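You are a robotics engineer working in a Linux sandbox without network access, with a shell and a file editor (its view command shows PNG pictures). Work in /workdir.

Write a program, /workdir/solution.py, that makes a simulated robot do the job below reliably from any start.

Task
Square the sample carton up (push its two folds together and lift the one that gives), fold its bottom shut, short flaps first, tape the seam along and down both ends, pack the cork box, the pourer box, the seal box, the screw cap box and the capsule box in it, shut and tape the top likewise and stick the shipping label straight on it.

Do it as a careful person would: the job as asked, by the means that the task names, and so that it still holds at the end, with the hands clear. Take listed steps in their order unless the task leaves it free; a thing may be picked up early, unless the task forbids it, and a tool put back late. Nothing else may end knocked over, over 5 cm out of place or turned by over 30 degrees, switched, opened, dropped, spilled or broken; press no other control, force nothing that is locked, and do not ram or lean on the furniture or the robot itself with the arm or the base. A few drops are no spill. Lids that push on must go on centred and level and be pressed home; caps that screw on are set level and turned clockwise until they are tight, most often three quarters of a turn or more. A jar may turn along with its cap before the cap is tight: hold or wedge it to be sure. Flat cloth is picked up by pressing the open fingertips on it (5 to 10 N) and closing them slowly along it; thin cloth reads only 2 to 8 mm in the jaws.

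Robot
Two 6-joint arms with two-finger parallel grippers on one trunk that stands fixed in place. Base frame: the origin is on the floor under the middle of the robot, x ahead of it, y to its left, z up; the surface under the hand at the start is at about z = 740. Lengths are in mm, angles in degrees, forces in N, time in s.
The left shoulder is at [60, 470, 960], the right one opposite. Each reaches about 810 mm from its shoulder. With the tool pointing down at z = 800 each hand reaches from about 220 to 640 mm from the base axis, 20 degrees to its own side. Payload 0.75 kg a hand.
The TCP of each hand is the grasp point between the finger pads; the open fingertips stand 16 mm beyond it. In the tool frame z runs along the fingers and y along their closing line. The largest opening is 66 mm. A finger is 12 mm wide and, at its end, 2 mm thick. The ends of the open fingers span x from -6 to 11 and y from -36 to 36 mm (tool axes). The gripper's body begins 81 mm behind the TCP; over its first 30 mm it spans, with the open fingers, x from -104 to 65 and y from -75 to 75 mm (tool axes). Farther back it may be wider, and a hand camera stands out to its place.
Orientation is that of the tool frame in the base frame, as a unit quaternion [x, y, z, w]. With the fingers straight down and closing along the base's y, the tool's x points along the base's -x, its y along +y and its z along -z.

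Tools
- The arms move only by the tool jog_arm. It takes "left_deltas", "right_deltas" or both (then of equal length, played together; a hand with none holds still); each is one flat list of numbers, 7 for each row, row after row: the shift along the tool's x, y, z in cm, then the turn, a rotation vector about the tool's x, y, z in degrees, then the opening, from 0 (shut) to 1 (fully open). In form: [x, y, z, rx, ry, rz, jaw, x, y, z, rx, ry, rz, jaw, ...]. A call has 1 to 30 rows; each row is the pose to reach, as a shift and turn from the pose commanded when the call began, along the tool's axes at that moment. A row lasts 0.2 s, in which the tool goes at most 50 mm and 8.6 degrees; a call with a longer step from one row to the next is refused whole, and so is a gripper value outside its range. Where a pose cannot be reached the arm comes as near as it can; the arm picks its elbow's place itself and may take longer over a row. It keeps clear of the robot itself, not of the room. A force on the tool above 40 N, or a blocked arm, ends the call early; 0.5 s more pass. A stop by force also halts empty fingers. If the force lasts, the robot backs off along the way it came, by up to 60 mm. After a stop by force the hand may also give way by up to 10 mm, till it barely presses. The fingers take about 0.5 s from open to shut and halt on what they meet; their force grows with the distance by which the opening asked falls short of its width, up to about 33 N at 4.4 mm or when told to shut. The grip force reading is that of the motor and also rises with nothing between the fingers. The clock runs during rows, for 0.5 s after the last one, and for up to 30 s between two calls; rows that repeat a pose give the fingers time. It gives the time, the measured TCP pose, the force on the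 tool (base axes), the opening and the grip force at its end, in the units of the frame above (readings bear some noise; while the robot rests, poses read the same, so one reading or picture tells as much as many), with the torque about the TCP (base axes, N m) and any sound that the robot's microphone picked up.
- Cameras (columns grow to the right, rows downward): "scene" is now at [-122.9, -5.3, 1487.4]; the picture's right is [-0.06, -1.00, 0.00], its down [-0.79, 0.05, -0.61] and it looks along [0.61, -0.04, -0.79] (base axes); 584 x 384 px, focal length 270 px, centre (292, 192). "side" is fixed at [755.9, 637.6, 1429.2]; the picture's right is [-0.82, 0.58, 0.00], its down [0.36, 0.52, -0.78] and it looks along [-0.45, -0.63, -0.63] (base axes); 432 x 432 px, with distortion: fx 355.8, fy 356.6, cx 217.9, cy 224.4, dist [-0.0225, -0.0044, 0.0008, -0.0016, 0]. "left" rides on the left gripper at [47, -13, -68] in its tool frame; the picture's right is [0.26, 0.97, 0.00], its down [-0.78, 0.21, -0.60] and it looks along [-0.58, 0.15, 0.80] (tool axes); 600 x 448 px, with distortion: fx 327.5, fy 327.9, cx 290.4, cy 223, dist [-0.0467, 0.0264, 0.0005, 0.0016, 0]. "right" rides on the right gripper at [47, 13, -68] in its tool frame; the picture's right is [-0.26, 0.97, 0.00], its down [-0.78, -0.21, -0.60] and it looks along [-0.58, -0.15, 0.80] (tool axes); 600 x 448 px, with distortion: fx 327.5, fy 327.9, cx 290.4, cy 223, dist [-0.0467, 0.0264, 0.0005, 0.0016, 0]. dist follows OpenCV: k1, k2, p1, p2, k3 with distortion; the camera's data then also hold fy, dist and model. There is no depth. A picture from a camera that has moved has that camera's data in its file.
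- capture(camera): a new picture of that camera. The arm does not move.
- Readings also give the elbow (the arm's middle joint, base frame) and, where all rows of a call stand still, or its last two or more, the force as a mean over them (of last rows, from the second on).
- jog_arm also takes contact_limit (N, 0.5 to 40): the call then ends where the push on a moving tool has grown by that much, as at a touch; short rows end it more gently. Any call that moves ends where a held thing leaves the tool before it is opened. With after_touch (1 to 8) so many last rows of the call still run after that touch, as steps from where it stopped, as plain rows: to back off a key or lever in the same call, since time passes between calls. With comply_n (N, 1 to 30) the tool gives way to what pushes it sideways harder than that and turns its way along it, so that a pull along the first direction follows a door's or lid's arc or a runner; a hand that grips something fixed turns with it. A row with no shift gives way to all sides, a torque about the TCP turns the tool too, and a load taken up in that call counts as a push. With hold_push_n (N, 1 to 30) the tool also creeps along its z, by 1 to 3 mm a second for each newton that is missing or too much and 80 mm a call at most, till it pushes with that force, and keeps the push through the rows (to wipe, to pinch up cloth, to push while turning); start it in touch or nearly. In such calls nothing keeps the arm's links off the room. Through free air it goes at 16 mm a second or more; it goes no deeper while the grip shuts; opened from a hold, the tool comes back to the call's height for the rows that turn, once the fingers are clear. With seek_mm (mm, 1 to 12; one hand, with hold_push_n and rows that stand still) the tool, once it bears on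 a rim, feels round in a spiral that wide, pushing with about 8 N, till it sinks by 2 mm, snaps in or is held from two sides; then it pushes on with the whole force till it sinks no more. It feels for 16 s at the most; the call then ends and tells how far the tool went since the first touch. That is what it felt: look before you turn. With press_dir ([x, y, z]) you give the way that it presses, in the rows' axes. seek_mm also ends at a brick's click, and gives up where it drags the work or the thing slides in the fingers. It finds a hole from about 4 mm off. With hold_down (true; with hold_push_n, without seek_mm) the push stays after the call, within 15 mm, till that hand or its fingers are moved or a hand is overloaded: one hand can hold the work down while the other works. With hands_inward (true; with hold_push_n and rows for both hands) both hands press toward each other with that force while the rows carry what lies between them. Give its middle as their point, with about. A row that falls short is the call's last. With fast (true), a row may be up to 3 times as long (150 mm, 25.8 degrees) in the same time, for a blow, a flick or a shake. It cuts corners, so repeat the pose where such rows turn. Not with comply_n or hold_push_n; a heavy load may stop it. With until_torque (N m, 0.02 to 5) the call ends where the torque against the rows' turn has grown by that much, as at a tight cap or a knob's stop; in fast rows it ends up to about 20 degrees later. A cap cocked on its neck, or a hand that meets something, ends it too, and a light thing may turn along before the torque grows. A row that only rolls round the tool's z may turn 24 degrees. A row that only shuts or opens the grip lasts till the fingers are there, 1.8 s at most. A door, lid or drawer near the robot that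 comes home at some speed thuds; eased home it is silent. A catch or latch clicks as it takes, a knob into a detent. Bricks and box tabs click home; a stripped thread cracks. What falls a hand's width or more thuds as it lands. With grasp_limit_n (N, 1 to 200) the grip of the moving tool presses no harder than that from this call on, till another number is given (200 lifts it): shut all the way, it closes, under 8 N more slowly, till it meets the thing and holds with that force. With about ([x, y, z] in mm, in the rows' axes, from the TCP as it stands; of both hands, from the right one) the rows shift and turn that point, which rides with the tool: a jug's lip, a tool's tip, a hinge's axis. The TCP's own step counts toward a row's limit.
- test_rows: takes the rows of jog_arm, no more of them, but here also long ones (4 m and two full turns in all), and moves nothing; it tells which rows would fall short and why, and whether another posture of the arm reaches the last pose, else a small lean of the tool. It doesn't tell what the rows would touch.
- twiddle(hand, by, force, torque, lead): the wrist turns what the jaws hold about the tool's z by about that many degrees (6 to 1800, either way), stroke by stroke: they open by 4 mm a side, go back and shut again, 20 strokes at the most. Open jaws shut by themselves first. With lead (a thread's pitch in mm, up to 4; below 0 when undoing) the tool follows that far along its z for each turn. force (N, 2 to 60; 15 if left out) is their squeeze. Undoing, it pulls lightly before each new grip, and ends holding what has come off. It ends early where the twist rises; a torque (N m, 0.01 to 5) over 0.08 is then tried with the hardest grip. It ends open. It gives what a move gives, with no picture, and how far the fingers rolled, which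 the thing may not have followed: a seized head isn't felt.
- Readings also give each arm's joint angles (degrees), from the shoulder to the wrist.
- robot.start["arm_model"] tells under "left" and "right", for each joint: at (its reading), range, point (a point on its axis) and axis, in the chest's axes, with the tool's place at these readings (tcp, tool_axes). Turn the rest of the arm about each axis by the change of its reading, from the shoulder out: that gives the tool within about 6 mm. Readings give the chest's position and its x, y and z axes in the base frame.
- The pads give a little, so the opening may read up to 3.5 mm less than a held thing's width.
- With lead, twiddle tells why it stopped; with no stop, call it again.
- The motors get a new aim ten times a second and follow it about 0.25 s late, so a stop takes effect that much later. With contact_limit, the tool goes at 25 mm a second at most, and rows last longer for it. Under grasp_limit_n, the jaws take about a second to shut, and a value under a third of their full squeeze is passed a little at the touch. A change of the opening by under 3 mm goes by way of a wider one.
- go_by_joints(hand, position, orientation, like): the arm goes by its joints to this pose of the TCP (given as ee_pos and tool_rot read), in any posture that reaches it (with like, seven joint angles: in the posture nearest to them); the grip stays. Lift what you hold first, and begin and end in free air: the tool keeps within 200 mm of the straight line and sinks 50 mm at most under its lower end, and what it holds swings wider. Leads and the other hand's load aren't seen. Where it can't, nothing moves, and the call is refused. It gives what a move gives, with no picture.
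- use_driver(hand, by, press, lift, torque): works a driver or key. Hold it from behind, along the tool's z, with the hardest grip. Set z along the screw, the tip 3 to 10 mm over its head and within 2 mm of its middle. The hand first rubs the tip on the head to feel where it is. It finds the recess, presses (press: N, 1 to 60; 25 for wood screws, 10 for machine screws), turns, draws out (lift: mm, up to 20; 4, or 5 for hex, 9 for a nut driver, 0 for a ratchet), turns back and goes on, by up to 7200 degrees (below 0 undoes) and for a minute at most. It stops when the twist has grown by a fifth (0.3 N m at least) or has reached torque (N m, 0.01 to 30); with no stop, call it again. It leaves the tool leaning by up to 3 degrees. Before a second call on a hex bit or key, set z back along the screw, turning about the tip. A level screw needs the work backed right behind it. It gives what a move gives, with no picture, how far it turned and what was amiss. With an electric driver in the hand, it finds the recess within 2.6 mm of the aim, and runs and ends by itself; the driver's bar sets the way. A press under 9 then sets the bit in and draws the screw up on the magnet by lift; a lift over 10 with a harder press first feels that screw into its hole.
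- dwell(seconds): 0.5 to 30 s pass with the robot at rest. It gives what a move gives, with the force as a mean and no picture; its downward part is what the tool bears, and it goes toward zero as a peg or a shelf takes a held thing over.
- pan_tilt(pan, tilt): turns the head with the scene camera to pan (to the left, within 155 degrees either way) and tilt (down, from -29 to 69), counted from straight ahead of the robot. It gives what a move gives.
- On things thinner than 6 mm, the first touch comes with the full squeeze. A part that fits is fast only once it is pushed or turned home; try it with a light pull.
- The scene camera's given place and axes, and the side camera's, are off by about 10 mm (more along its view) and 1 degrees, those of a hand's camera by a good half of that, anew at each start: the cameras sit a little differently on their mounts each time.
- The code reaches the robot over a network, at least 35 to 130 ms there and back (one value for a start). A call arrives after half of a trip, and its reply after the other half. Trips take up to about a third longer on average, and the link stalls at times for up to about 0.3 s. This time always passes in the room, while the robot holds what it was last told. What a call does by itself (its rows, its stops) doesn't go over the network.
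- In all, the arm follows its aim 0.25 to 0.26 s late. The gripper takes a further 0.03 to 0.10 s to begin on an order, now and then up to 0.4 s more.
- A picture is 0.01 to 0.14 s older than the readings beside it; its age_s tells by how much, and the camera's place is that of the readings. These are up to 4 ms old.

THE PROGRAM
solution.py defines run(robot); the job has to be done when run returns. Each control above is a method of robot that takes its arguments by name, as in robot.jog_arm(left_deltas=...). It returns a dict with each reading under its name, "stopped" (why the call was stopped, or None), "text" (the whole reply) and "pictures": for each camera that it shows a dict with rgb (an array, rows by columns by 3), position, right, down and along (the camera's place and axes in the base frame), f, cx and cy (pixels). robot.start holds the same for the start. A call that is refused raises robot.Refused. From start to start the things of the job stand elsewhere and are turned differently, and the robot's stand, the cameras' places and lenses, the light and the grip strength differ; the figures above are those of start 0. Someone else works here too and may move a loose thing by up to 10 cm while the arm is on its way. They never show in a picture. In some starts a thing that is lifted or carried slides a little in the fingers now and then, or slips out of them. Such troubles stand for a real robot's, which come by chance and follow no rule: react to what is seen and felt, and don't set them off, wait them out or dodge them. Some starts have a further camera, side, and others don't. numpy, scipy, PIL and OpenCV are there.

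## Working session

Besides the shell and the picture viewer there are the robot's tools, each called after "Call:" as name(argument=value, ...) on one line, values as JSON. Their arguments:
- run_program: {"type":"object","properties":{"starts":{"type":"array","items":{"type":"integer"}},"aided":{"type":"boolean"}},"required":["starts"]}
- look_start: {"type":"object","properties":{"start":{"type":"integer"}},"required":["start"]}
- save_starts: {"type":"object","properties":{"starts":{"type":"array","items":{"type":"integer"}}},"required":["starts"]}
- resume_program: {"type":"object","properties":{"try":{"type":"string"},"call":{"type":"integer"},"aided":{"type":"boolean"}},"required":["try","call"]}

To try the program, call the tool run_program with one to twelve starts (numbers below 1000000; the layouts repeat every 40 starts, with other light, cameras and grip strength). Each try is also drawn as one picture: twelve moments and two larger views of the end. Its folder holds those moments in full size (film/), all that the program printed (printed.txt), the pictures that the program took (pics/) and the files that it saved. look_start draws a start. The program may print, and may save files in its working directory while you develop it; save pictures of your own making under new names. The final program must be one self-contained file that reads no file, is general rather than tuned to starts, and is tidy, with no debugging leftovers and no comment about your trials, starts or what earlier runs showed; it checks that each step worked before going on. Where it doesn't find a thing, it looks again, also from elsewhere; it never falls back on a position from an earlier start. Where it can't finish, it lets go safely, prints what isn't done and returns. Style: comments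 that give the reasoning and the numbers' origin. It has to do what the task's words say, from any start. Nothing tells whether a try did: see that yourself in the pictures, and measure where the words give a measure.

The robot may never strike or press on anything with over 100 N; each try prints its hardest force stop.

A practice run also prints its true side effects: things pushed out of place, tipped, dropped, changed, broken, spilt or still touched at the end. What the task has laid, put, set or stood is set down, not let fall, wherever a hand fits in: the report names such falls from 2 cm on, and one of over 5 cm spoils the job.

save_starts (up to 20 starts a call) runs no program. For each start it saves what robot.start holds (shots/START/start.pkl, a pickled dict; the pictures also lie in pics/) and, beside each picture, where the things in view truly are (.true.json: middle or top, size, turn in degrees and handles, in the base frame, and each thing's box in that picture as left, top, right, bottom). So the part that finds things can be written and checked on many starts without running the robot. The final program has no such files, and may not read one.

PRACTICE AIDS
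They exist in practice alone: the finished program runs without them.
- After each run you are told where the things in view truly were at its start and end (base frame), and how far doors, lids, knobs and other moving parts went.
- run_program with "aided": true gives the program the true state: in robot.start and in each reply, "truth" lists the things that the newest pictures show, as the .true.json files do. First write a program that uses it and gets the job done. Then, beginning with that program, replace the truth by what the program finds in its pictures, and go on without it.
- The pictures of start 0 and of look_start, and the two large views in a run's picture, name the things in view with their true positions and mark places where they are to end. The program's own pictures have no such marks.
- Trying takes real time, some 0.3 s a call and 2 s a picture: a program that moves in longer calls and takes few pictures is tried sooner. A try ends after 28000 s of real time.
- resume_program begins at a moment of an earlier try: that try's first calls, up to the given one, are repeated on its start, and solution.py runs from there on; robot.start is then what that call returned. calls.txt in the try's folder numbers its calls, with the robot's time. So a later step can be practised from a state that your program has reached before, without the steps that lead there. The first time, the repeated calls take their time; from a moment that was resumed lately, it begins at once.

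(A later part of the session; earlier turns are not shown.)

Call:
run_program(starts=[242,244,210,211,212,213,214,215,216,217,218,219])

```text
start 242: the program ran to its end; ended at 1198 s after 630 calls; force stops 0; side effects: none; picture: runs/108_start242/film.png
truly, at the start (base frame, mm): sample carton middle [495.0, -115.0, 742.0], turned -90.0 degrees; cork box middle [376.0, 81.0, 759.0], turned -18.0 degrees; sample carton inside top [450.0, -115.0, 828.0], turned -90.0 degrees; pourer box middle [470.0, 100.0, 760.0], turned -93.0 degrees; seal box middle [549.0, 61.0, 757.0], turned -179.0 degrees; screw cap box middle [409.0, 294.0, 758.0], turned -121.0 degrees; capsule box middle [617.0, 254.0, 760.0], turned 72.0 degrees; shipping label middle [655.0, 110.0, 815.0], turned -90.0 degrees; sample carton left bottom flap middle [405.0, -80.0, 749.0], turned to 0.0 degrees (shut 90.0, open 0.0); sample carton front bottom flap middle [401.0, -115.0, 742.0], turned to 0.0 degrees (shut 90.0, open 0.0); sample carton back bottom flap middle [401.0, -285.0, 752.0], turned to 0.0 degrees (shut 90.0, open 0.0); sample carton left wall middle [495.0, -80.0, 749.0], turned to 2.0 degrees (shut 90.0, open 0.0); sample carton right bottom flap middle [405.0, -320.0, 745.0], turned to -0.0 degrees (shut 90.0, open 0.0); sample carton back wall middle [495.0, -285.0, 752.0], turned to 178.0 degrees (shut 90.0, open 0.0); sample carton right wall middle [495.0, -320.0, 745.0], turned to 2.0 degrees (shut 90.0, open 0.0); sample carton left top flap middle [585.0, -80.0, 749.0], turned to 0.0 degrees (shut 90.0, open 0.0)
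truly, at the end (base frame, mm): sample carton middle [483.0, -133.0, 792.0], turned -49.0 degrees; cork box middle [452.0, -231.0, 766.0], turned 132.0 degrees; sample carton inside top [418.0, -190.0, 748.0], turned -49.0 degrees; pourer box middle [455.0, -239.0, 805.0], turned 131.0 degrees; seal box middle [419.0, -125.0, 764.0], turned 131.0 degrees; capsule box middle [364.0, -170.0, 803.0], turned 132.0 degrees; shipping label middle [655.0, 110.0, 815.0], turned -90.0 degrees
truly, parts that move: sample carton left bottom flap turns from 90 (shut) to 0 (open) degrees: 0 at the start, 0 to 102.8 on the way, 89.7 at the end; sample carton front bottom flap turns from 90 (shut) to 0 (open) degrees: 0 at the start, 0 to 90.3 on the way, 90 at the end; sample carton back bottom flap turns from 90 (shut) to 0 (open) degrees: 0 at the start, 0 to 90.3 on the way, 90 at the end; sample carton left wall turns from 90 (shut) to 0 (open) degrees: 2 at the start, 2 to 129.9 on the way, 89.5 at the end; sample carton right bottom flap turns from 90 (shut) to 0 (open) degrees: -0 at the start, -0 to 101.6 on the way, 89.7 at the end; sample carton back wall turns from 90 (shut) to 0 (open) degrees: 178 at the start, 50.1 to 178 on the way, 90.5 at the end; sample carton right wall turns from 90 (shut) to 0 (open) degrees: 2 at the start, 2 to 129.9 on the way, 89.5 at the end; sample carton left top flap turns from 90 (shut) to 0 (open) degrees: 0 at the start, 0 to 97.9 on the way, 90 at the end
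Trying again, as the right hand cannot reach [ 622. -415. 1098.].
Trying again, as there is no way to take the label.
Trying again, as there is no way to take the label.
Stopped, as there is no way to take the label. Not done: stick the label on.

start 244: the program ran to its end; ended at 1069 s after 575 calls; force stops 0; side effects: none; picture: runs/108_start244/film.png
truly, at the start (base frame, mm): sample carton middle [377.0, -104.0, 742.0], turned -76.0 degrees; cork box middle [427.0, 298.0, 759.0], turned 98.0 degrees; sample carton inside top [334.0, -115.0, 828.0], turned -76.0 degrees; pourer box middle [342.0, 101.0, 760.0], turned -147.0 degrees; seal box middle [472.0, 136.0, 757.0], turned 113.0 degrees; screw cap box middle [327.0, 324.0, 758.0], turned 132.0 degrees; capsule box middle [506.0, 286.0, 760.0], turned -97.0 degrees; shipping label middle [631.0, 201.0, 815.0], turned -98.0 degrees; sample carton left bottom flap middle [281.0, -92.0, 749.0], turned to 0.0 degrees (shut 90.0, open 0.0); sample carton front bottom flap middle [286.0, -127.0, 742.0], turned to 0.0 degrees (shut 90.0, open 0.0); sample carton left wall middle [368.0, -70.0, 749.0], turned to 2.0 degrees (shut 90.0, open 0.0); sample carton left top flap middle [456.0, -48.0, 749.0], turned to 0.0 degrees (shut 90.0, open 0.0); sample carton back bottom flap middle [328.0, -292.0, 752.0], turned to 0.0 degrees (shut 90.0, open 0.0); sample carton front top flap middle [468.0, -81.0, 742.0], turned to 0.0 degrees (shut 90.0, open 0.0); sample carton back wall middle [419.0, -269.0, 752.0], turned to 178.0 degrees (shut 90.0, open 0.0); label feeder middle [657.0, 197.0, 777.0], turned -98.0 degrees
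truly, at the end (base frame, mm): cork box middle [439.0, -235.0, 766.0], turned -48.0 degrees; sample carton inside top [399.0, -188.0, 748.0], turned -47.0 degrees; pourer box middle [437.0, -236.0, 805.0], turned -49.0 degrees; seal box middle [403.0, -116.0, 764.0], turned -50.0 degrees; screw cap box middle [340.0, -169.0, 765.0], turned -50.0 degrees; capsule box middle [346.0, -163.0, 803.0], turned 132.0 degrees; shipping label middle [431.0, -159.0, 845.0], turned -138.0 degrees
truly, parts that move: sample carton left bottom flap turns from 90 (shut) to 0 (open) degrees: 0 at the start, 0 to 103.4 on the way, 89.7 at the end; sample carton front bottom flap turns from 90 (shut) to 0 (open) degrees: 0 at the start, -0.2 to 90.3 on the way, 90 at the end; sample carton left wall turns from 90 (shut) to 0 (open) degrees: 2 at the start, 2 to 128.2 on the way, 89.8 at the end; sample carton left top flap turns from 90 (shut) to 0 (open) degrees: 0 at the start, 0 to 99.8 on the way, 90 at the end; sample carton back bottom flap turns from 90 (shut) to 0 (open) degrees: 0 at the start, -0.4 to 90.3 on the way, 90 at the end; sample carton front top flap turns from 90 (shut) to 0 (open) degrees: 0 at the start, 0 to 90.3 on the way, 90.3 at the end; sample carton back wall turns from 90 (shut) to 0 (open) degrees: 178 at the start, 51.8 to 178 on the way, 90.2 at the end; sample carton right wall turns from 90 (shut) to 0 (open) degrees: 2 at the start, 2 to 128.2 on the way, 89.8 at the end
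Trying again, as the right arm met something on its way: stopped in row 26 (right hand): the held thing left the tool; the commanded pose is now the measured one.
The carton is packed, taped and labelled.

start 210: the program ran to its end; ended at 1122 s after 564 calls; force stops 0; side effects: none; picture: runs/108_start210/film.png
truly, at the start (base frame, mm): sample carton middle [414.0, -164.0, 742.0], turned -87.0 degrees; cork box middle [443.0, 165.0, 759.0], turned -163.0 degrees; sample carton inside top [369.0, -167.0, 828.0], turned -87.0 degrees; pourer box middle [429.0, 56.0, 760.0], turned -40.0 degrees; seal box middle [549.0, 268.0, 757.0], turned 93.0 degrees; screw cap box middle [306.0, 205.0, 758.0], turned 39.0 degrees; capsule box middle [380.0, 312.0, 760.0], turned 1.0 degrees; shipping label middle [603.0, 74.0, 815.0], turned -54.0 degrees; sample carton left wall middle [412.0, -129.0, 749.0], turned to 2.0 degrees (shut 90.0, open 0.0); sample carton left bottom flap middle [322.0, -134.0, 749.0], turned to 0.0 degrees (shut 90.0, open 0.0); sample carton front bottom flap middle [320.0, -170.0, 742.0], turned to 0.0 degrees (shut 90.0, open 0.0); sample carton left top flap middle [502.0, -124.0, 749.0], turned to 0.0 degrees (shut 90.0, open 0.0); sample carton front top flap middle [508.0, -159.0, 742.0], turned to 0.0 degrees (shut 90.0, open 0.0); sample carton back wall middle [423.0, -334.0, 752.0], turned to 178.0 degrees (shut 90.0, open 0.0); sample carton back bottom flap middle [330.0, -339.0, 752.0], turned to 0.0 degrees (shut 90.0, open 0.0); sample carton back top flap middle [517.0, -329.0, 752.0], turned to 0.0 degrees (shut 90.0, open 0.0)
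truly, at the end (base frame, mm): cork box middle [412.0, -227.0, 766.0], turned -49.0 degrees; sample carton inside top [383.0, -186.0, 748.0], turned -46.0 degrees; pourer box middle [422.0, -234.0, 805.0], turned 131.0 degrees; seal box middle [376.0, -119.0, 764.0], turned -47.0 degrees; screw cap box middle [327.0, -174.0, 765.0], turned -51.0 degrees; capsule box middle [329.0, -166.0, 803.0], turned -51.0 degrees; shipping label middle [413.0, -156.0, 845.0], turned -136.0 degrees; clamp disc middle [325.0, 815.0, 750.0], turned -90.0 degrees; red tape gun middle [503.0, -590.0, 769.0], turned 4.0 degrees
truly, parts that move: sample carton left wall turns from 90 (shut) to 0 (open) degrees: 2 at the start, 2 to 129.2 on the way, 89.6 at the end; sample carton left bottom flap turns from 90 (shut) to 0 (open) degrees: 0 at the start, 0 to 97.5 on the way, 89.7 at the end; sample carton front bottom flap turns from 90 (shut) to 0 (open) degrees: 0 at the start, 0 to 90.3 on the way, 90 at the end; sample carton left top flap turns from 90 (shut) to 0 (open) degrees: 0 at the start, 0 to 99.7 on the way, 90 at the end; sample carton front top flap turns from 90 (shut) to 0 (open) degrees: 0 at the start, -0.1 to 90.3 on the way, 90.2 at the end; sample carton back wall turns from 90 (shut) to 0 (open) degrees: 178 at the start, 50.8 to 178 on the way, 90.4 at the end; sample carton back bottom flap turns from 90 (shut) to 0 (open) degrees: 0 at the start, 0 to 90.3 on the way, 90 at the end; sample carton back top flap turns from 90 (shut) to 0 (open) degrees: 0 at the start, -1.1 to 90.3 on the way, 89.7 at the end
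The carton is packed, taped and labelled.

start 211: the program ran to its end; ended at 1125 s after 607 calls; force stops 0; side effects: none; picture: runs/108_start211/film.png
truly, at the start (base frame, mm): sample carton middle [428.0, -116.0, 742.0], turned -100.0 degrees; cork box middle [325.0, 144.0, 759.0], turned -89.0 degrees; sample carton inside top [384.0, -108.0, 828.0], turned -100.0 degrees; pourer box middle [427.0, 119.0, 760.0], turned -103.0 degrees; seal box middle [501.0, 81.0, 757.0], turned 88.0 degrees; screw cap box middle [480.0, 264.0, 758.0], turned 88.0 degrees; capsule box middle [358.0, 320.0, 760.0], turned -80.0 degrees; shipping label middle [617.0, 159.0, 815.0], turned -98.0 degrees; sample carton front bottom flap middle [335.0, -100.0, 742.0], turned to 0.0 degrees (shut 90.0, open 0.0); sample carton left bottom flap middle [346.0, -66.0, 749.0], turned to 0.0 degrees (shut 90.0, open 0.0); sample carton left wall middle [434.0, -82.0, 749.0], turned to 2.0 degrees (shut 90.0, open 0.0); sample carton back bottom flap middle [305.0, -267.0, 752.0], turned to 0.0 degrees (shut 90.0, open 0.0); sample carton back wall middle [397.0, -284.0, 752.0], turned to 178.0 degrees (shut 90.0, open 0.0); sample carton right bottom flap middle [303.0, -302.0, 745.0], turned to -0.0 degrees (shut 90.0, open 0.0); sample carton left top flap middle [523.0, -98.0, 749.0], turned to 0.0 degrees (shut 90.0, open 0.0); sample carton front top flap middle [520.0, -133.0, 742.0], turned to 0.0 degrees (shut 90.0, open 0.0)
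truly, at the end (base frame, mm): sample carton middle [447.0, -129.0, 792.0], turned -49.0 degrees; cork box middle [426.0, -238.0, 766.0], turned 131.0 degrees; sample carton inside top [381.0, -185.0, 748.0], turned -49.0 degrees; pourer box middle [424.0, -240.0, 805.0], turned -51.0 degrees; seal box middle [384.0, -115.0, 764.0], turned 134.0 degrees; screw cap box middle [326.0, -166.0, 765.0], turned -49.0 degrees; capsule box middle [333.0, -164.0, 803.0], turned 131.0 degrees; shipping label middle [410.0, -155.0, 845.0], turned -140.0 degrees
truly, parts that move: sample carton front bottom flap turns from 90 (shut) to 0 (open) degrees: 0 at the start, 0 to 90.3 on the way, 90 at the end; sample carton left bottom flap turns from 90 (shut) to 0 (open) degrees: 0 at the start, 0 to 98.8 on the way, 89.7 at the end; sample carton left wall turns from 90 (shut) to 0 (open) degrees: 2 at the start, 2 to 128.9 on the way, 89.9 at the end; sample carton back bottom flap turns from 90 (shut) to 0 (open) degrees: 0 at the start, -0.5 to 90.3 on the way, 90 at the end; sample carton back wall turns from 90 (shut) to 0 (open) degrees: 178 at the start, 51.1 to 178 on the way, 90.1 at the end; sample carton right bottom flap turns from 90 (shut) to 0 (open) degrees: -0 at the start, -0 to 102.2 on the way, 89.7 at the end; sample carton left top flap turns from 90 (shut) to 0 (open) degrees: 0 at the start, 0 to 99.8 on the way, 90 at the end; sample carton front top flap turns from 90 (shut) to 0 (open) degrees: 0 at the start, -0.6 to 90.3 on the way, 90.3 at the end
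The carton is packed, taped and labelled.

start 212: the program ran to its end; ended at 1043 s after 550 calls; force stops 0; side effects: none; picture: runs/108_start212/film.png
truly, at the start (base frame, mm): sample carton middle [395.0, -115.0, 742.0], turned -90.0 degrees; cork box middle [285.0, 90.0, 759.0], turned -86.0 degrees; sample carton inside top [350.0, -115.0, 828.0], turned -90.0 degrees; pourer box middle [370.0, 100.0, 760.0], turned -93.0 degrees; seal box middle [394.0, 279.0, 757.0], turned 107.0 degrees; screw cap box middle [298.0, 219.0, 758.0], turned -60.0 degrees; capsule box middle [480.0, 253.0, 760.0], turned 80.0 degrees; shipping label middle [555.0, 110.0, 815.0], turned -90.0 degrees; sample carton left bottom flap middle [305.0, -80.0, 749.0], turned to 0.0 degrees (shut 90.0, open 0.0); sample carton left wall middle [395.0, -80.0, 749.0], turned to 2.0 degrees (shut 90.0, open 0.0); sample carton front bottom flap middle [301.0, -115.0, 742.0], turned to 0.0 degrees (shut 90.0, open 0.0); sample carton left top flap middle [485.0, -80.0, 749.0], turned to 0.0 degrees (shut 90.0, open 0.0); sample carton front top flap middle [489.0, -115.0, 742.0], turned to 0.0 degrees (shut 90.0, open 0.0); sample carton back bottom flap middle [301.0, -285.0, 752.0], turned to 0.0 degrees (shut 90.0, open 0.0); sample carton back wall middle [395.0, -285.0, 752.0], turned to 178.0 degrees (shut 90.0, open 0.0); sample carton right bottom flap middle [305.0, -320.0, 745.0], turned to -0.0 degrees (shut 90.0, open 0.0)
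truly, at the end (base frame, mm): cork box middle [416.0, -233.0, 766.0], turned 131.0 degrees; sample carton inside top [380.0, -193.0, 748.0], turned -48.0 degrees; pourer box middle [417.0, -236.0, 805.0], turned -49.0 degrees; seal box middle [377.0, -119.0, 764.0], turned -49.0 degrees; screw cap box middle [326.0, -173.0, 765.0], turned 132.0 degrees; capsule box middle [328.0, -169.0, 803.0], turned -49.0 degrees; shipping label middle [416.0, -160.0, 845.0], turned -138.0 degrees; red tape gun middle [431.0, -557.0, 769.0], turned 9.0 degrees; clamp disc middle [325.0, 815.0, 750.0], turned -90.0 degrees
truly, parts that move: sample carton left bottom flap turns from 90 (shut) to 0 (open) degrees: 0 at the start, 0 to 102.5 on the way, 89.7 at the end; sample carton left wall turns from 90 (shut) to 0 (open) degrees: 2 at the start, 2 to 128.2 on the way, 89.7 at the end; sample carton front bottom flap turns from 90 (shut) to 0 (open) degrees: 0 at the start, -0.3 to 90.3 on the way, 90 at the end; sample carton left top flap turns from 90 (shut) to 0 (open) degrees: 0 at the start, 0 to 99.7 on the way, 90 at the end; sample carton front top flap turns from 90 (shut) to 0 (open) degrees: 0 at the start, -0.2 to 90.3 on the way, 90.3 at the end; sample carton back bottom flap turns from 90 (shut) to 0 (open) degrees: 0 at the start, -0.2 to 90.3 on the way, 90 at the end; sample carton back wall turns from 90 (shut) to 0 (open) degrees: 178 at the start, 51.8 to 178 on the way, 90.3 at the end; sample carton right bottom flap turns from 90 (shut) to 0 (open) degrees: -0 at the start, -0 to 98.1 on the way, 89.7 at the end
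The carton is packed, taped and labelled.

start 213: the program ran to its end; ended at 1165 s after 623 calls; force stops 0; side effects: none; picture: runs/108_start213/film.png
truly, at the start (base frame, mm): sample carton middle [412.0, -148.0, 742.0], turned -73.0 degrees; cork box middle [325.0, 63.0, 759.0], turned -103.0 degrees; sample carton inside top [370.0, -162.0, 828.0], turned -73.0 degrees; pourer box middle [417.0, 59.0, 760.0], turned -102.0 degrees; seal box middle [521.0, 65.0, 757.0], turned -131.0 degrees; screw cap box middle [389.0, 222.0, 758.0], turned -8.0 degrees; capsule box middle [571.0, 220.0, 760.0], turned 18.0 degrees; shipping label middle [618.0, 39.0, 815.0], turned -82.0 degrees; clamp disc middle [375.0, 765.0, 750.0], turned -90.0 degrees; sample carton left bottom flap middle [316.0, -142.0, 749.0], turned to 0.0 degrees (shut 90.0, open 0.0); sample carton front bottom flap middle [323.0, -177.0, 742.0], turned to 0.0 degrees (shut 90.0, open 0.0); sample carton left wall middle [402.0, -115.0, 749.0], turned to 2.0 degrees (shut 90.0, open 0.0); sample carton back bottom flap middle [374.0, -339.0, 752.0], turned to 0.0 degrees (shut 90.0, open 0.0); sample carton back wall middle [463.0, -310.0, 752.0], turned to 178.0 degrees (shut 90.0, open 0.0); sample carton left top flap middle [488.0, -88.0, 749.0], turned to 0.0 degrees (shut 90.0, open 0.0); sample carton right bottom flap middle [388.0, -371.0, 745.0], turned to -0.0 degrees (shut 90.0, open 0.0)
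truly, at the end (base frame, mm): sample carton middle [441.0, -139.0, 792.0], turned -44.0 degrees; cork box middle [418.0, -241.0, 766.0], turned 135.0 degrees; sample carton inside top [382.0, -201.0, 748.0], turned -44.0 degrees; pourer box middle [426.0, -244.0, 805.0], turned 136.0 degrees; seal box middle [371.0, -133.0, 764.0], turned 137.0 degrees; screw cap box middle [324.0, -188.0, 765.0], turned -46.0 degrees; capsule box middle [334.0, -185.0, 803.0], turned 136.0 degrees; shipping label middle [412.0, -175.0, 845.0], turned -133.0 degrees; clamp disc middle [375.0, 765.0, 750.0], turned -90.0 degrees
truly, parts that move: sample carton left bottom flap turns from 90 (shut) to 0 (open) degrees: 0 at the start, 0 to 102.8 on the way, 89.7 at the end; sample carton front bottom flap turns from 90 (shut) to 0 (open) degrees: 0 at the start, 0 to 90.3 on the way, 90 at the end; sample carton left wall turns from 90 (shut) to 0 (open) degrees: 2 at the start, 2 to 130.6 on the way, 89.7 at the end; sample carton back bottom flap turns from 90 (shut) to 0 (open) degrees: 0 at the start, 0 to 90.3 on the way, 90 at the end; sample carton back wall turns from 90 (shut) to 0 (open) degrees: 178 at the start, 49.4 to 178 on the way, 90.3 at the end; sample carton left top flap turns from 90 (shut) to 0 (open) degrees: 0 at the start, 0 to 99.9 on the way, 90 at the end; sample carton right bottom flap turns from 90 (shut) to 0 (open) degrees: -0 at the start, -0 to 96.4 on the way, 89.7 at the end; sample carton front top flap turns from 90 (shut) to 0 (open) degrees: 0 at the start, 0 to 90.3 on the way, 90.3 at the end
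The carton is packed, taped and labelled.

start 214: the program ran to its end; ended at 1200 s after 640 calls; force stops 0; side effects: none; picture: runs/108_start214/film.png
truly, at the start (base frame, mm): cork box middle [302.0, 179.0, 759.0], turned -21.0 degrees; sample carton inside top [275.0, -171.0, 828.0], turned -71.0 degrees; pourer box middle [320.0, 45.0, 760.0], turned 45.0 degrees; seal box middle [492.0, 133.0, 757.0], turned -65.0 degrees; screw cap box middle [289.0, 346.0, 758.0], turned 20.0 degrees; capsule box middle [427.0, 282.0, 760.0], turned 133.0 degrees; shipping label middle [592.0, 99.0, 815.0], turned -103.0 degrees; label feeder middle [617.0, 93.0, 777.0], turned -103.0 degrees; sample carton left wall middle [305.0, -123.0, 749.0], turned to 2.0 degrees (shut 90.0, open 0.0); sample carton left top flap middle [390.0, -93.0, 749.0], turned to 0.0 degrees (shut 90.0, open 0.0); sample carton front top flap middle [405.0, -125.0, 742.0], turned to 0.0 degrees (shut 90.0, open 0.0); sample carton left bottom flap middle [220.0, -153.0, 749.0], turned to 0.0 degrees (shut 90.0, open 0.0); sample carton front bottom flap middle [228.0, -187.0, 742.0], turned to 0.0 degrees (shut 90.0, open 0.0); sample carton back wall middle [373.0, -317.0, 752.0], turned to 178.0 degrees (shut 90.0, open 0.0); sample carton back top flap middle [461.0, -285.0, 752.0], turned to 0.0 degrees (shut 90.0, open 0.0); sample carton back bottom flap middle [284.0, -348.0, 752.0], turned to 0.0 degrees (shut 90.0, open 0.0)
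truly, at the end (base frame, mm): cork box middle [445.0, -246.0, 766.0], turned -45.0 degrees; sample carton inside top [396.0, -196.0, 748.0], turned -46.0 degrees; pourer box middle [438.0, -243.0, 805.0], turned -47.0 degrees; seal box middle [404.0, -129.0, 764.0], turned 127.0 degrees; screw cap box middle [340.0, -178.0, 765.0], turned -46.0 degrees; capsule box middle [348.0, -180.0, 803.0], turned -47.0 degrees; shipping label middle [426.0, -165.0, 845.0], turned -136.0 degrees
truly, parts that move: sample carton left wall turns from 90 (shut) to 0 (open) degrees: 2 at the start, 2 to 128 on the way, 89.8 at the end; sample carton left top flap turns from 90 (shut) to 0 (open) degrees: 0 at the start, 0 to 100 on the way, 90 at the end; sample carton front top flap turns from 90 (shut) to 0 (open) degrees: 0 at the start, 0 to 90.3 on the way, 90.2 at the end; sample carton left bottom flap turns from 90 (shut) to 0 (open) degrees: 0 at the start, 0 to 112 on the way, 89.7 at the end; sample carton front bottom flap turns from 90 (shut) to 0 (open) degrees: 0 at the start, 0 to 90.3 on the way, 90 at the end; sample carton back wall turns from 90 (shut) to 0 (open) degrees: 178 at the start, 52 to 178 on the way, 90.2 at the end; sample carton back top flap turns from 90 (shut) to 0 (open) degrees: 0 at the start, -2.2 to 90.3 on the way, 89.8 at the end; sample carton back bottom flap turns from 90 (shut) to 0 (open) degrees: 0 at the start, 0 to 90.3 on the way, 90 at the end
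Trying again, as the right arm met something on its way: stopped in row 24 (right hand): the held thing left the tool; the commanded pose is now the measured one.
The carton is packed, taped and labelled.

start 215: the program ran to its end; ended at 1377 s after 725 calls; force stops 1, the hardest at 45 N; side effects: none; picture: runs/108_start215/film.png
truly, at the start (base frame, mm): sample carton middle [395.0, -215.0, 742.0], turned -90.0 degrees; cork box middle [273.0, 47.0, 759.0], turned 51.0 degrees; sample carton inside top [350.0, -215.0, 828.0], turned -90.0 degrees; pourer box middle [455.0, -35.0, 760.0], turned -47.0 degrees; seal box middle [552.0, 141.0, 757.0], turned 94.0 degrees; screw cap box middle [360.0, 204.0, 758.0], turned -101.0 degrees; capsule box middle [430.0, 110.0, 760.0], turned 4.0 degrees; shipping label middle [555.0, 10.0, 815.0], turned -90.0 degrees; sample carton left wall middle [395.0, -180.0, 749.0], turned to 2.0 degrees (shut 90.0, open 0.0); sample carton left bottom flap middle [305.0, -180.0, 749.0], turned to 0.0 degrees (shut 90.0, open 0.0); sample carton front bottom flap middle [301.0, -215.0, 742.0], turned to 0.0 degrees (shut 90.0, open 0.0); sample carton left top flap middle [485.0, -180.0, 749.0], turned to 0.0 degrees (shut 90.0, open 0.0); sample carton front top flap middle [489.0, -215.0, 742.0], turned to 0.0 degrees (shut 90.0, open 0.0); sample carton back wall middle [395.0, -385.0, 752.0], turned to 178.0 degrees (shut 90.0, open 0.0); sample carton back bottom flap middle [301.0, -385.0, 752.0], turned to 0.0 degrees (shut 90.0, open 0.0); sample carton back top flap middle [489.0, -385.0, 752.0], turned to 0.0 degrees (shut 90.0, open 0.0)
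truly, at the end (base frame, mm): cork box middle [446.0, -251.0, 766.0], turned -46.0 degrees; sample carton inside top [402.0, -206.0, 748.0], turned -48.0 degrees; pourer box middle [437.0, -243.0, 805.0], turned -50.0 degrees; seal box middle [410.0, -139.0, 764.0], turned -37.0 degrees; screw cap box middle [351.0, -189.0, 765.0], turned 136.0 degrees; capsule box middle [351.0, -186.0, 803.0], turned -45.0 degrees; shipping label middle [432.0, -179.0, 845.0], turned -137.0 degrees; red tape gun middle [432.0, -655.0, 769.0], turned 9.0 degrees; clamp disc middle [325.0, 715.0, 750.0], turned -90.0 degrees
truly, parts that move: sample carton left wall turns from 90 (shut) to 0 (open) degrees: 2 at the start, 2 to 128.1 on the way, 89.6 at the end; sample carton left bottom flap turns from 90 (shut) to 0 (open) degrees: 0 at the start, 0 to 119.2 on the way, 89.7 at the end; sample carton front bottom flap turns from 90 (shut) to 0 (open) degrees: 0 at the start, -1.5 to 90.3 on the way, 90 at the end; sample carton left top flap turns from 90 (shut) to 0 (open) degrees: 0 at the start, 0 to 99.7 on the way, 90 at the end; sample carton front top flap turns from 90 (shut) to 0 (open) degrees: 0 at the start, -0.1 to 90.3 on the way, 90.3 at the end; sample carton back wall turns from 90 (shut) to 0 (open) degrees: 178 at the start, 51.9 to 178 on the way, 90.4 at the end; sample carton back bottom flap turns from 90 (shut) to 0 (open) degrees: 0 at the start, -1.5 to 90.3 on the way, 90 at the end; sample carton back top flap turns from 90 (shut) to 0 (open) degrees: 0 at the start, -0.5 to 90.3 on the way, 89.7 at the end
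Trying again, as the tape does not take on the left end.
The carton is packed, taped and labelled.

start 216: the program ran to its end; ended at 1154 s after 647 calls; force stops 0; side effects: none; picture: runs/108_start216/film.png
truly, at the start (base frame, mm): sample carton middle [454.0, -174.0, 742.0], turned -85.0 degrees; cork box middle [335.0, 96.0, 759.0], turned -103.0 degrees; sample carton inside top [410.0, -178.0, 828.0], turned -85.0 degrees; pourer box middle [628.0, -93.0, 760.0], turned 80.0 degrees; seal box middle [500.0, 38.0, 757.0], turned -110.0 degrees; screw cap box middle [465.0, 197.0, 758.0], turned -90.0 degrees; capsule box middle [597.0, 168.0, 760.0], turned -6.0 degrees; shipping label middle [597.0, 56.0, 815.0], turned -92.0 degrees; sample carton left bottom flap middle [362.0, -147.0, 749.0], turned to 0.0 degrees (shut 90.0, open 0.0); sample carton front bottom flap middle [361.0, -182.0, 742.0], turned to 0.0 degrees (shut 90.0, open 0.0); sample carton left wall middle [451.0, -139.0, 749.0], turned to 2.0 degrees (shut 90.0, open 0.0); sample carton back bottom flap middle [375.0, -351.0, 752.0], turned to 0.0 degrees (shut 90.0, open 0.0); label feeder middle [623.0, 55.0, 777.0], turned -92.0 degrees; sample carton left top flap middle [541.0, -132.0, 749.0], turned to 0.0 degrees (shut 90.0, open 0.0); sample carton back wall middle [468.0, -344.0, 752.0], turned to 178.0 degrees (shut 90.0, open 0.0); sample carton right bottom flap middle [381.0, -386.0, 745.0], turned to -0.0 degrees (shut 90.0, open 0.0)
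truly, at the end (base frame, mm): sample carton middle [450.0, -137.0, 792.0], turned -47.0 degrees; cork box middle [432.0, -245.0, 766.0], turned 133.0 degrees; sample carton inside top [386.0, -196.0, 748.0], turned -47.0 degrees; pourer box middle [433.0, -247.0, 805.0], turned 133.0 degrees; seal box middle [394.0, -126.0, 764.0], turned 133.0 degrees; screw cap box middle [334.0, -182.0, 765.0], turned 134.0 degrees; capsule box middle [332.0, -174.0, 803.0], turned 133.0 degrees; shipping label middle [415.0, -166.0, 845.0], turned -138.0 degrees; clamp disc middle [375.0, 765.0, 750.0], turned -90.0 degrees
truly, parts that move: sample carton left bottom flap turns from 90 (shut) to 0 (open) degrees: 0 at the start, 0 to 102.6 on the way, 89.7 at the end; sample carton front bottom flap turns from 90 (shut) to 0 (open) degrees: 0 at the start, 0 to 90.3 on the way, 90 at the end; sample carton left wall turns from 90 (shut) to 0 (open) degrees: 2 at the start, 2 to 130.6 on the way, 89.8 at the end; sample carton back bottom flap turns from 90 (shut) to 0 (open) degrees: 0 at the start, 0 to 90.3 on the way, 90 at the end; sample carton left top flap turns from 90 (shut) to 0 (open) degrees: 0 at the start, 0 to 100 on the way, 89.9 at the end; sample carton back wall turns from 90 (shut) to 0 (open) degrees: 178 at the start, 49.4 to 178 on the way, 90.2 at the end; sample carton right bottom flap turns from 90 (shut) to 0 (open) degrees: -0 at the start, -0 to 101.7 on the way, 89.7 at the end; sample carton front top flap turns from 90 (shut) to 0 (open) degrees: 0 at the start, 0 to 90.3 on the way, 90.2 at the end
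The carton is packed, taped and labelled.

start 217: the program ran to its end; ended at 1169 s after 610 calls; force stops 0; side effects: none; picture: runs/108_start217/film.png
truly, at the start (base frame, mm): sample carton middle [437.0, -89.0, 742.0], turned -89.0 degrees; cork box middle [331.0, 171.0, 759.0], turned -79.0 degrees; sample carton inside top [392.0, -90.0, 828.0], turned -89.0 degrees; pourer box middle [428.0, 105.0, 760.0], turned -98.0 degrees; seal box middle [480.0, 218.0, 757.0], turned -69.0 degrees; screw cap box middle [414.0, 322.0, 758.0], turned -36.0 degrees; capsule box middle [543.0, 344.0, 760.0], turned -42.0 degrees; shipping label middle [590.0, 178.0, 815.0], turned -102.0 degrees; sample carton left bottom flap middle [346.0, -56.0, 749.0], turned to 0.0 degrees (shut 90.0, open 0.0); sample carton front bottom flap middle [343.0, -91.0, 742.0], turned to 0.0 degrees (shut 90.0, open 0.0); sample carton left wall middle [436.0, -54.0, 749.0], turned to 2.0 degrees (shut 90.0, open 0.0); sample carton back bottom flap middle [346.0, -261.0, 752.0], turned to 0.0 degrees (shut 90.0, open 0.0); sample carton left top flap middle [526.0, -53.0, 749.0], turned to 0.0 degrees (shut 90.0, open 0.0); sample carton back wall middle [440.0, -259.0, 752.0], turned to 178.0 degrees (shut 90.0, open 0.0); sample carton front top flap middle [531.0, -88.0, 742.0], turned to 0.0 degrees (shut 90.0, open 0.0); sample carton right bottom flap middle [351.0, -296.0, 745.0], turned to -0.0 degrees (shut 90.0, open 0.0)
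truly, at the end (base frame, mm): sample carton middle [458.0, -143.0, 792.0], turned -50.0 degrees; cork box middle [427.0, -239.0, 766.0], turned -51.0 degrees; sample carton inside top [392.0, -198.0, 748.0], turned -50.0 degrees; pourer box middle [427.0, -243.0, 805.0], turned 129.0 degrees; seal box middle [386.0, -125.0, 764.0], turned 129.0 degrees; screw cap box middle [336.0, -175.0, 765.0], turned 129.0 degrees; capsule box middle [342.0, -173.0, 803.0], turned 130.0 degrees; shipping label middle [426.0, -168.0, 845.0], turned -139.0 degrees
truly, parts that move: sample carton left bottom flap turns from 90 (shut) to 0 (open) degrees: 0 at the start, 0 to 120.1 on the way, 89.7 at the end; sample carton front bottom flap turns from 90 (shut) to 0 (open) degrees: 0 at the start, -0.2 to 90.3 on the way, 90 at the end; sample carton left wall turns from 90 (shut) to 0 (open) degrees: 2 at the start, 2 to 128 on the way, 89.7 at the end; sample carton back bottom flap turns from 90 (shut) to 0 (open) degrees: 0 at the start, 0 to 90.3 on the way, 90 at the end; sample carton left top flap turns from 90 (shut) to 0 (open) degrees: 0 at the start, -0.9 to 99.8 on the way, 90 at the end; sample carton back wall turns from 90 (shut) to 0 (open) degrees: 178 at the start, 52 to 178 on the way, 90.3 at the end; sample carton front top flap turns from 90 (shut) to 0 (open) degrees: 0 at the start, -0.2 to 90.3 on the way, 90.3 at the end; sample carton right bottom flap turns from 90 (shut) to 0 (open) degrees: -0 at the start, -0 to 97.9 on the way, 89.7 at the end
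The carton is packed, taped and labelled.

start 218: the program ran to its end; ended at 1104 s after 603 calls; force stops 0; side effects: none; picture: runs/108_start218/film.png
truly, at the start (base frame, mm): sample carton middle [320.0, -260.0, 742.0], turned -95.0 degrees; cork box middle [305.0, -55.0, 759.0], turned 85.0 degrees; sample carton inside top [276.0, -257.0, 828.0], turned -95.0 degrees; pourer box middle [340.0, 207.0, 760.0], turned -74.0 degrees; seal box middle [399.0, -18.0, 757.0], turned -70.0 degrees; screw cap box middle [253.0, 99.0, 758.0], turned -175.0 degrees; capsule box middle [448.0, 220.0, 760.0], turned -36.0 degrees; shipping label middle [551.0, -18.0, 815.0], turned -100.0 degrees; sample carton back top flap middle [399.0, -438.0, 752.0], turned to 0.0 degrees (shut 90.0, open 0.0); sample carton front top flap middle [414.0, -268.0, 742.0], turned to 0.0 degrees (shut 90.0, open 0.0); sample carton back wall middle [306.0, -430.0, 752.0], turned to 178.0 degrees (shut 90.0, open 0.0); sample carton left top flap middle [413.0, -233.0, 749.0], turned to 0.0 degrees (shut 90.0, open 0.0); sample carton left wall middle [323.0, -225.0, 749.0], turned to 2.0 degrees (shut 90.0, open 0.0); sample carton back bottom flap middle [212.0, -422.0, 752.0], turned to 0.0 degrees (shut 90.0, open 0.0); sample carton front bottom flap middle [227.0, -253.0, 742.0], turned to 0.0 degrees (shut 90.0, open 0.0); sample carton left bottom flap middle [233.0, -218.0, 749.0], turned to 0.0 degrees (shut 90.0, open 0.0)
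truly, at the end (base frame, mm): sample carton middle [435.0, -140.0, 792.0], turned -48.0 degrees; cork box middle [413.0, -246.0, 766.0], turned 131.0 degrees; sample carton inside top [371.0, -198.0, 748.0], turned -48.0 degrees; pourer box middle [411.0, -247.0, 805.0], turned -50.0 degrees; seal box middle [367.0, -126.0, 764.0], turned -46.0 degrees; screw cap box middle [313.0, -176.0, 765.0], turned 132.0 degrees; capsule box middle [321.0, -178.0, 803.0], turned -49.0 degrees; shipping label middle [406.0, -161.0, 845.0], turned -138.0 degrees; red tape gun middle [381.0, -674.0, 769.0], turned 29.0 degrees; clamp disc middle [275.0, 715.0, 750.0], turned -90.0 degrees
truly, parts that move: sample carton back top flap turns from 90 (shut) to 0 (open) degrees: 0 at the start, -0.1 to 90.3 on the way, 89.7 at the end; sample carton front top flap turns from 90 (shut) to 0 (open) degrees: 0 at the start, 0 to 90.3 on the way, 90.2 at the end; sample carton back wall turns from 90 (shut) to 0 (open) degrees: 178 at the start, 50.8 to 178 on the way, 90.4 at the end; sample carton left top flap turns from 90 (shut) to 0 (open) degrees: 0 at the start, -0.1 to 99.7 on the way, 89.9 at the end; sample carton left wall turns from 90 (shut) to 0 (open) degrees: 2 at the start, 2 to 129.2 on the way, 89.6 at the end; sample carton back bottom flap turns from 90 (shut) to 0 (open) degrees: 0 at the start, -0.2 to 90.3 on the way, 90 at the end; sample carton front bottom flap turns from 90 (shut) to 0 (open) degrees: 0 at the start, -0.1 to 90.3 on the way, 90 at the end; sample carton left bottom flap turns from 90 (shut) to 0 (open) degrees: 0 at the start, 0 to 102.2 on the way, 89.7 at the end
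The carton is packed, taped and labelled.

start 219: the program ran to its end; ended at 1147 s after 610 calls; force stops 0; side effects: none; picture: runs/108_start219/film.png
truly, at the start (base frame, mm): sample carton middle [351.0, -196.0, 742.0], turned -81.0 degrees; cork box middle [334.0, 27.0, 759.0], turned -56.0 degrees; sample carton inside top [306.0, -203.0, 828.0], turned -81.0 degrees; pourer box middle [427.0, 26.0, 760.0], turned -86.0 degrees; seal box middle [358.0, 248.0, 757.0], turned 5.0 degrees; screw cap box middle [517.0, 34.0, 758.0], turned -91.0 degrees; capsule box middle [412.0, 164.0, 760.0], turned 151.0 degrees; shipping label middle [617.0, 120.0, 815.0], turned -108.0 degrees; sample carton left wall middle [345.0, -161.0, 749.0], turned to 2.0 degrees (shut 90.0, open 0.0); sample carton left bottom flap middle [256.0, -176.0, 749.0], turned to 0.0 degrees (shut 90.0, open 0.0); sample carton front bottom flap middle [258.0, -211.0, 742.0], turned to 0.0 degrees (shut 90.0, open 0.0); sample carton left top flap middle [434.0, -147.0, 749.0], turned to 0.0 degrees (shut 90.0, open 0.0); sample carton front top flap middle [443.0, -181.0, 742.0], turned to 0.0 degrees (shut 90.0, open 0.0); sample carton back wall middle [378.0, -363.0, 752.0], turned to 178.0 degrees (shut 90.0, open 0.0); sample carton back bottom flap middle [285.0, -379.0, 752.0], turned to 0.0 degrees (shut 90.0, open 0.0); sample carton back top flap middle [470.0, -348.0, 752.0], turned to 0.0 degrees (shut 90.0, open 0.0)
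truly, at the end (base frame, mm): cork box middle [433.0, -239.0, 766.0], turned -49.0 degrees; sample carton inside top [394.0, -201.0, 748.0], turned -46.0 degrees; pourer box middle [441.0, -246.0, 805.0], turned -49.0 degrees; seal box middle [403.0, -128.0, 764.0], turned 131.0 degrees; screw cap box middle [342.0, -178.0, 765.0], turned 131.0 degrees; capsule box middle [336.0, -169.0, 803.0], turned 130.0 degrees; shipping label middle [426.0, -171.0, 845.0], turned -136.0 degrees; clamp disc middle [375.0, 765.0, 750.0], turned -90.0 degrees
truly, parts that move: sample carton left wall turns from 90 (shut) to 0 (open) degrees: 2 at the start, 2 to 128.3 on the way, 89.8 at the end; sample carton left bottom flap turns from 90 (shut) to 0 (open) degrees: 0 at the start, 0 to 114.9 on the way, 89.7 at the end; sample carton front bottom flap turns from 90 (shut) to 0 (open) degrees: 0 at the start, -0.3 to 90.3 on the way, 90 at the end; sample carton left top flap turns from 90 (shut) to 0 (open) degrees: 0 at the start, 0 to 99.9 on the way, 89.9 at the end; sample carton front top flap turns from 90 (shut) to 0 (open) degrees: 0 at the start, 0 to 90.3 on the way, 90.2 at the end; sample carton back wall turns from 90 (shut) to 0 (open) degrees: 178 at the start, 51.7 to 178 on the way, 90.2 at the end; sample carton back bottom flap turns from 90 (shut) to 0 (open) degrees: 0 at the start, 0 to 90.3 on the way, 90 at the end; sample carton back top flap turns from 90 (shut) to 0 (open) degrees: 0 at the start, -2.7 to 90.3 on the way, 89.8 at the end
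The carton is packed, taped and labelled.
```

```bash
cd /workdir && cmp solution.py final_107.py; cat tools/build.py; cat src/label.py; cat runs/108_start242/printed.txt
```

```text
"""build.py [out]: src/*.py -> one file, without the dev hooks (statements that call self.watch/note/keep/report or end in '# dev')"""
import ast,re,sys
ORDER='kin arms body plan sight shapes look carry pack square flaps handle label job'.split()
HOOKS={'watch','note','keep','report','tell'}
def hook(n):
    if isinstance(n,ast.FunctionDef): return n.name in HOOKS
    if isinstance(n,ast.Assign): return getattr(n.targets[0],'id','') in HOOKS
    if isinstance(n,ast.Expr) and isinstance(n.value,ast.Call):
        f=n.value.func
        return getattr(f,'attr',getattr(f,'id','')) in HOOKS
    return False
imports,parts,head=set(),[],open('/workdir/src/head.txt').read()
for name in ORDER:
    s=open(f'/workdir/src/{name}.py').read(); lines=s.split('\n'); drop=set()
    for n in ast.walk(ast.parse(s)):
        if isinstance(n,(ast.Import,ast.ImportFrom)):
            if getattr(n,'module','') not in ORDER: imports.add(lines[n.lineno-1])
        elif not (isinstance(n,ast.stmt) and (hook(n) or lines[n.lineno-1].endswith('# dev'))): continue
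        drop|=set(range(n.lineno-1,n.end_lineno))
    parts.append(re.sub(r'\n{3,}','\n\n','\n'.join(l for i,l in enumerate(lines) if i not in drop)).strip('\n'))
third=lambda l:any(w in l for w in ('numpy','scipy','cv2'))
key=lambda l:(l.startswith('from'),l)
text=head+'\n'.join(sorted((l for l in imports if not third(l)),key=key))+'\n\n'+'\n'.join(sorted(filter(third,imports),key=key))+'\n\n'+'\n\n'.join(parts)+'\n'
# two blank lines round top-level definitions
lines=text.split('\n'); gaps=set()
for n in ast.parse(text).body:
    if isinstance(n,(ast.FunctionDef,ast.ClassDef)):
        a=n.lineno-1
        while lines[a-1].startswith('#'): a-=1
        gaps|={a-1,n.end_lineno}
gaps|={i-1 for i,l in enumerate(lines) if l.startswith('# ----')}
text='\n'.join(l+'\n'*(i in gaps and not l and i<len(lines)-1) for i,l in enumerate(lines))
sys.path.insert(0,'/workdir/tools'); from wrap import wrap
text=wrap(text)
compile(text,'solution.py','exec')
open(sys.argv[1] if len(sys.argv)>1 else '/workdir/solution.py','w').write(text); print(len(text.split('\n')),'lines')
from handle import *

# ---- Labelling ----

# As the leaflet shows it, the label goes lengthwise on the middle of one long flap.
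LABEL_V = 43.0
# How far the fingertips reach onto the label's end that overhangs its feeder.
PINCH = 13.0

def pinch(frame, x, z, pitch, skew, roll):
    """Jaws above and below the label's near edge. They tip about its short axis only, so it bends but doesn't twist."""
    return frame @ pose([x, 0, z], ry(np.radians(pitch))) @ tip_at([0, 0, 0], aimed(skew, 0, roll))

class Labeller(Taper):
    def label_ways(self, L, skew, roll, pitch):
        """The ways to peel the label off its feeder at L and to lay it. Held by one end, its other hangs 87 mm ahead of the
        fingertips and 49 below them. That end lands first, and the hand draws back as it sinks, so that the label lies flat."""
        edge, spot = PINCH - LABEL[0] / 2, self.carton.T @ pose([0, LABEL_V, 0])
        at = pinch(L, edge, 0, pitch, skew, roll)
        take = [shifted(at, -35 * L[:3, 0]), at] + [pinch(L, edge - z / 3, z, pitch, skew, roll) for z in (30, 110)]
        lay = [pinch(spot, u, z + abs(skew) / 10, p + abs(skew) / 8, skew, roll) for u, z, p in ((-30, 85, 16), (-30, 52, 16), (-36, 38, 19), (-41, 22, 25), (-43, 11, 29), (-75, 11, 29), (-95, 50, 29))]
        return take, lay

    def take_label(self):
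        """Returns a function that gives the way to lay it."""
        h, frame, style = "left", lambda: on_table(self.where["label"], 75), {}

        def plan():
            room, shapes = self.room(), (hand_points(23, 20), hand_points(10, 20))
            options = [(skew, roll, pitch) for skew in (0, -15, -30, 15, -45, -55) for pitch in (16, 22, 28) for roll in (90, -90)]
            style[h] = self.choose("take the label", options, lambda o, floor: min(self.rate(h, way, shape, room, floor) for way, shape in zip(self.label_ways(frame(), *o), shapes)), 7)
            return {h: self.label_ways(frame(), *style[h])[0]}

        def from_above():
            self.follow("label", h, [self.peek(h, frame()[:3, 3], (200, 340), [0.6 * UP]), self.view("scene")])

        def look(views):
            # From the pinch the hand's camera sees the label edge on. The scene camera only tells whether it has been moved.
            seen, off = self.where["label"], self.spot("label", views[:1])
            if off is not None and off < 12:
                self.put("label", seen)
                return 0
            from_above()
            return np.inf

        from_above()
        take = self.approach(plan, {h: 0.35}, frame, look)[h]
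        self.lead("the way to the label", left=take[:2], step=10)
        self.settle(h)
        self.grip(left=0.0)
        self.lead("the label", left=take[2:], step=10)
        self.held[h] = apply(inv(take[-1]) @ pose(take[-1][:3, 3], frame()[:3, :3]), lattice((0, 100), (-38, 38), (-45, 0), step=35))
        return lambda: self.label_ways(frame(), *style[h])[1]

    def stick_label(self, way):
        """The right fingertips pin the far end down, the left ones let go and draw out, and the right ones press the rest on."""
        self.peek("right", self.carton.at(60, 0, 0), (300, 420))
        lay = self.approach(lambda: {"left": way()}, {"left": 0.0}, lambda: self.carton.T, lambda views: self.follow_carton([views[0], self.view("right")]))["left"]
        C, self.held["left"] = self.carton, np.zeros((0, 3))
        self.settle("left")
        self.view("left")  # dev
        self.lead("the label", left=lay[1:5], step=6)
        self.watch("laid")
        tip = lambda u, z, azimuth, pitch, roll: tip_at(C.at(u, LABEL_V, z), aimed(C.yaw + azimuth, pitch, roll))
        options = [(azimuth, pitch, roll) for azimuth in (160, 135, 110) for pitch in (55, 45) for roll in (0, 180)]
        style = self.choose("press the label", options, lambda o, floor: min(self.ease("right", [tip(-47, 0, *o)]), self.rate(
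            "right", [tip(40, 25, *o)], hand_points(33), self.room(), floor, self.goal["left"])))
        press = lambda u: [Stop(tip(u, 12, *style), FREE), tip(u, 5, *style), Stop(push=-6 * UP)]
        self.go("right", tip(42, 35, *style), jaw=0.5)
        self.settle("right", tol=1.5)
        self.lead("the label", right=press(42), step=8)
        self.lead("the label", left=[Stop(jaw=0.15), *lay[5:]], step=8)
        self.go("left", REST["left"])
        for u in (26, 9, -9, -28, -47):
            self.lead("the label", right=[Stop(push=FREE), shifted(self.want("right"), 8 * UP)] + press(u), step=12)
        self.lead("the label", right=[Stop(push=FREE), shifted(self.want("right"), 50 * UP)], step=15)

    def label_turn(self):
        """By how many degrees the label on the carton is turned from the seam; None if there is none."""
        views = [self.peek("right", self.carton.at(0, LABEL_V, 0), faces=[0.6 * UP]), self.view("scene")]
        shape = lambda x: moved(self.carton.T @ pose([*x[:2], CARD / 2], yawed(x[2])), [Part(("white",), cuboid((*LABEL, 0.2)))])
        fit = max((refine(views, shape, [0, LABEL_V, turned], np.array([20, 20, 15.0]), (30, 12, 5, 2.5)) for turned in (0, -20, 20)), key=lambda fit: fit.support)
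        self.note("label", fit.x.round(1), 100 * fit.support)
        return fit.x[2] if fit.support > 0.3 else None
Trying again, as the right hand cannot reach [ 622. -415. 1098.].
Trying again, as there is no way to take the label.
Trying again, as there is no way to take the label.
Stopped, as there is no way to take the label. Not done: stick the label on.
```

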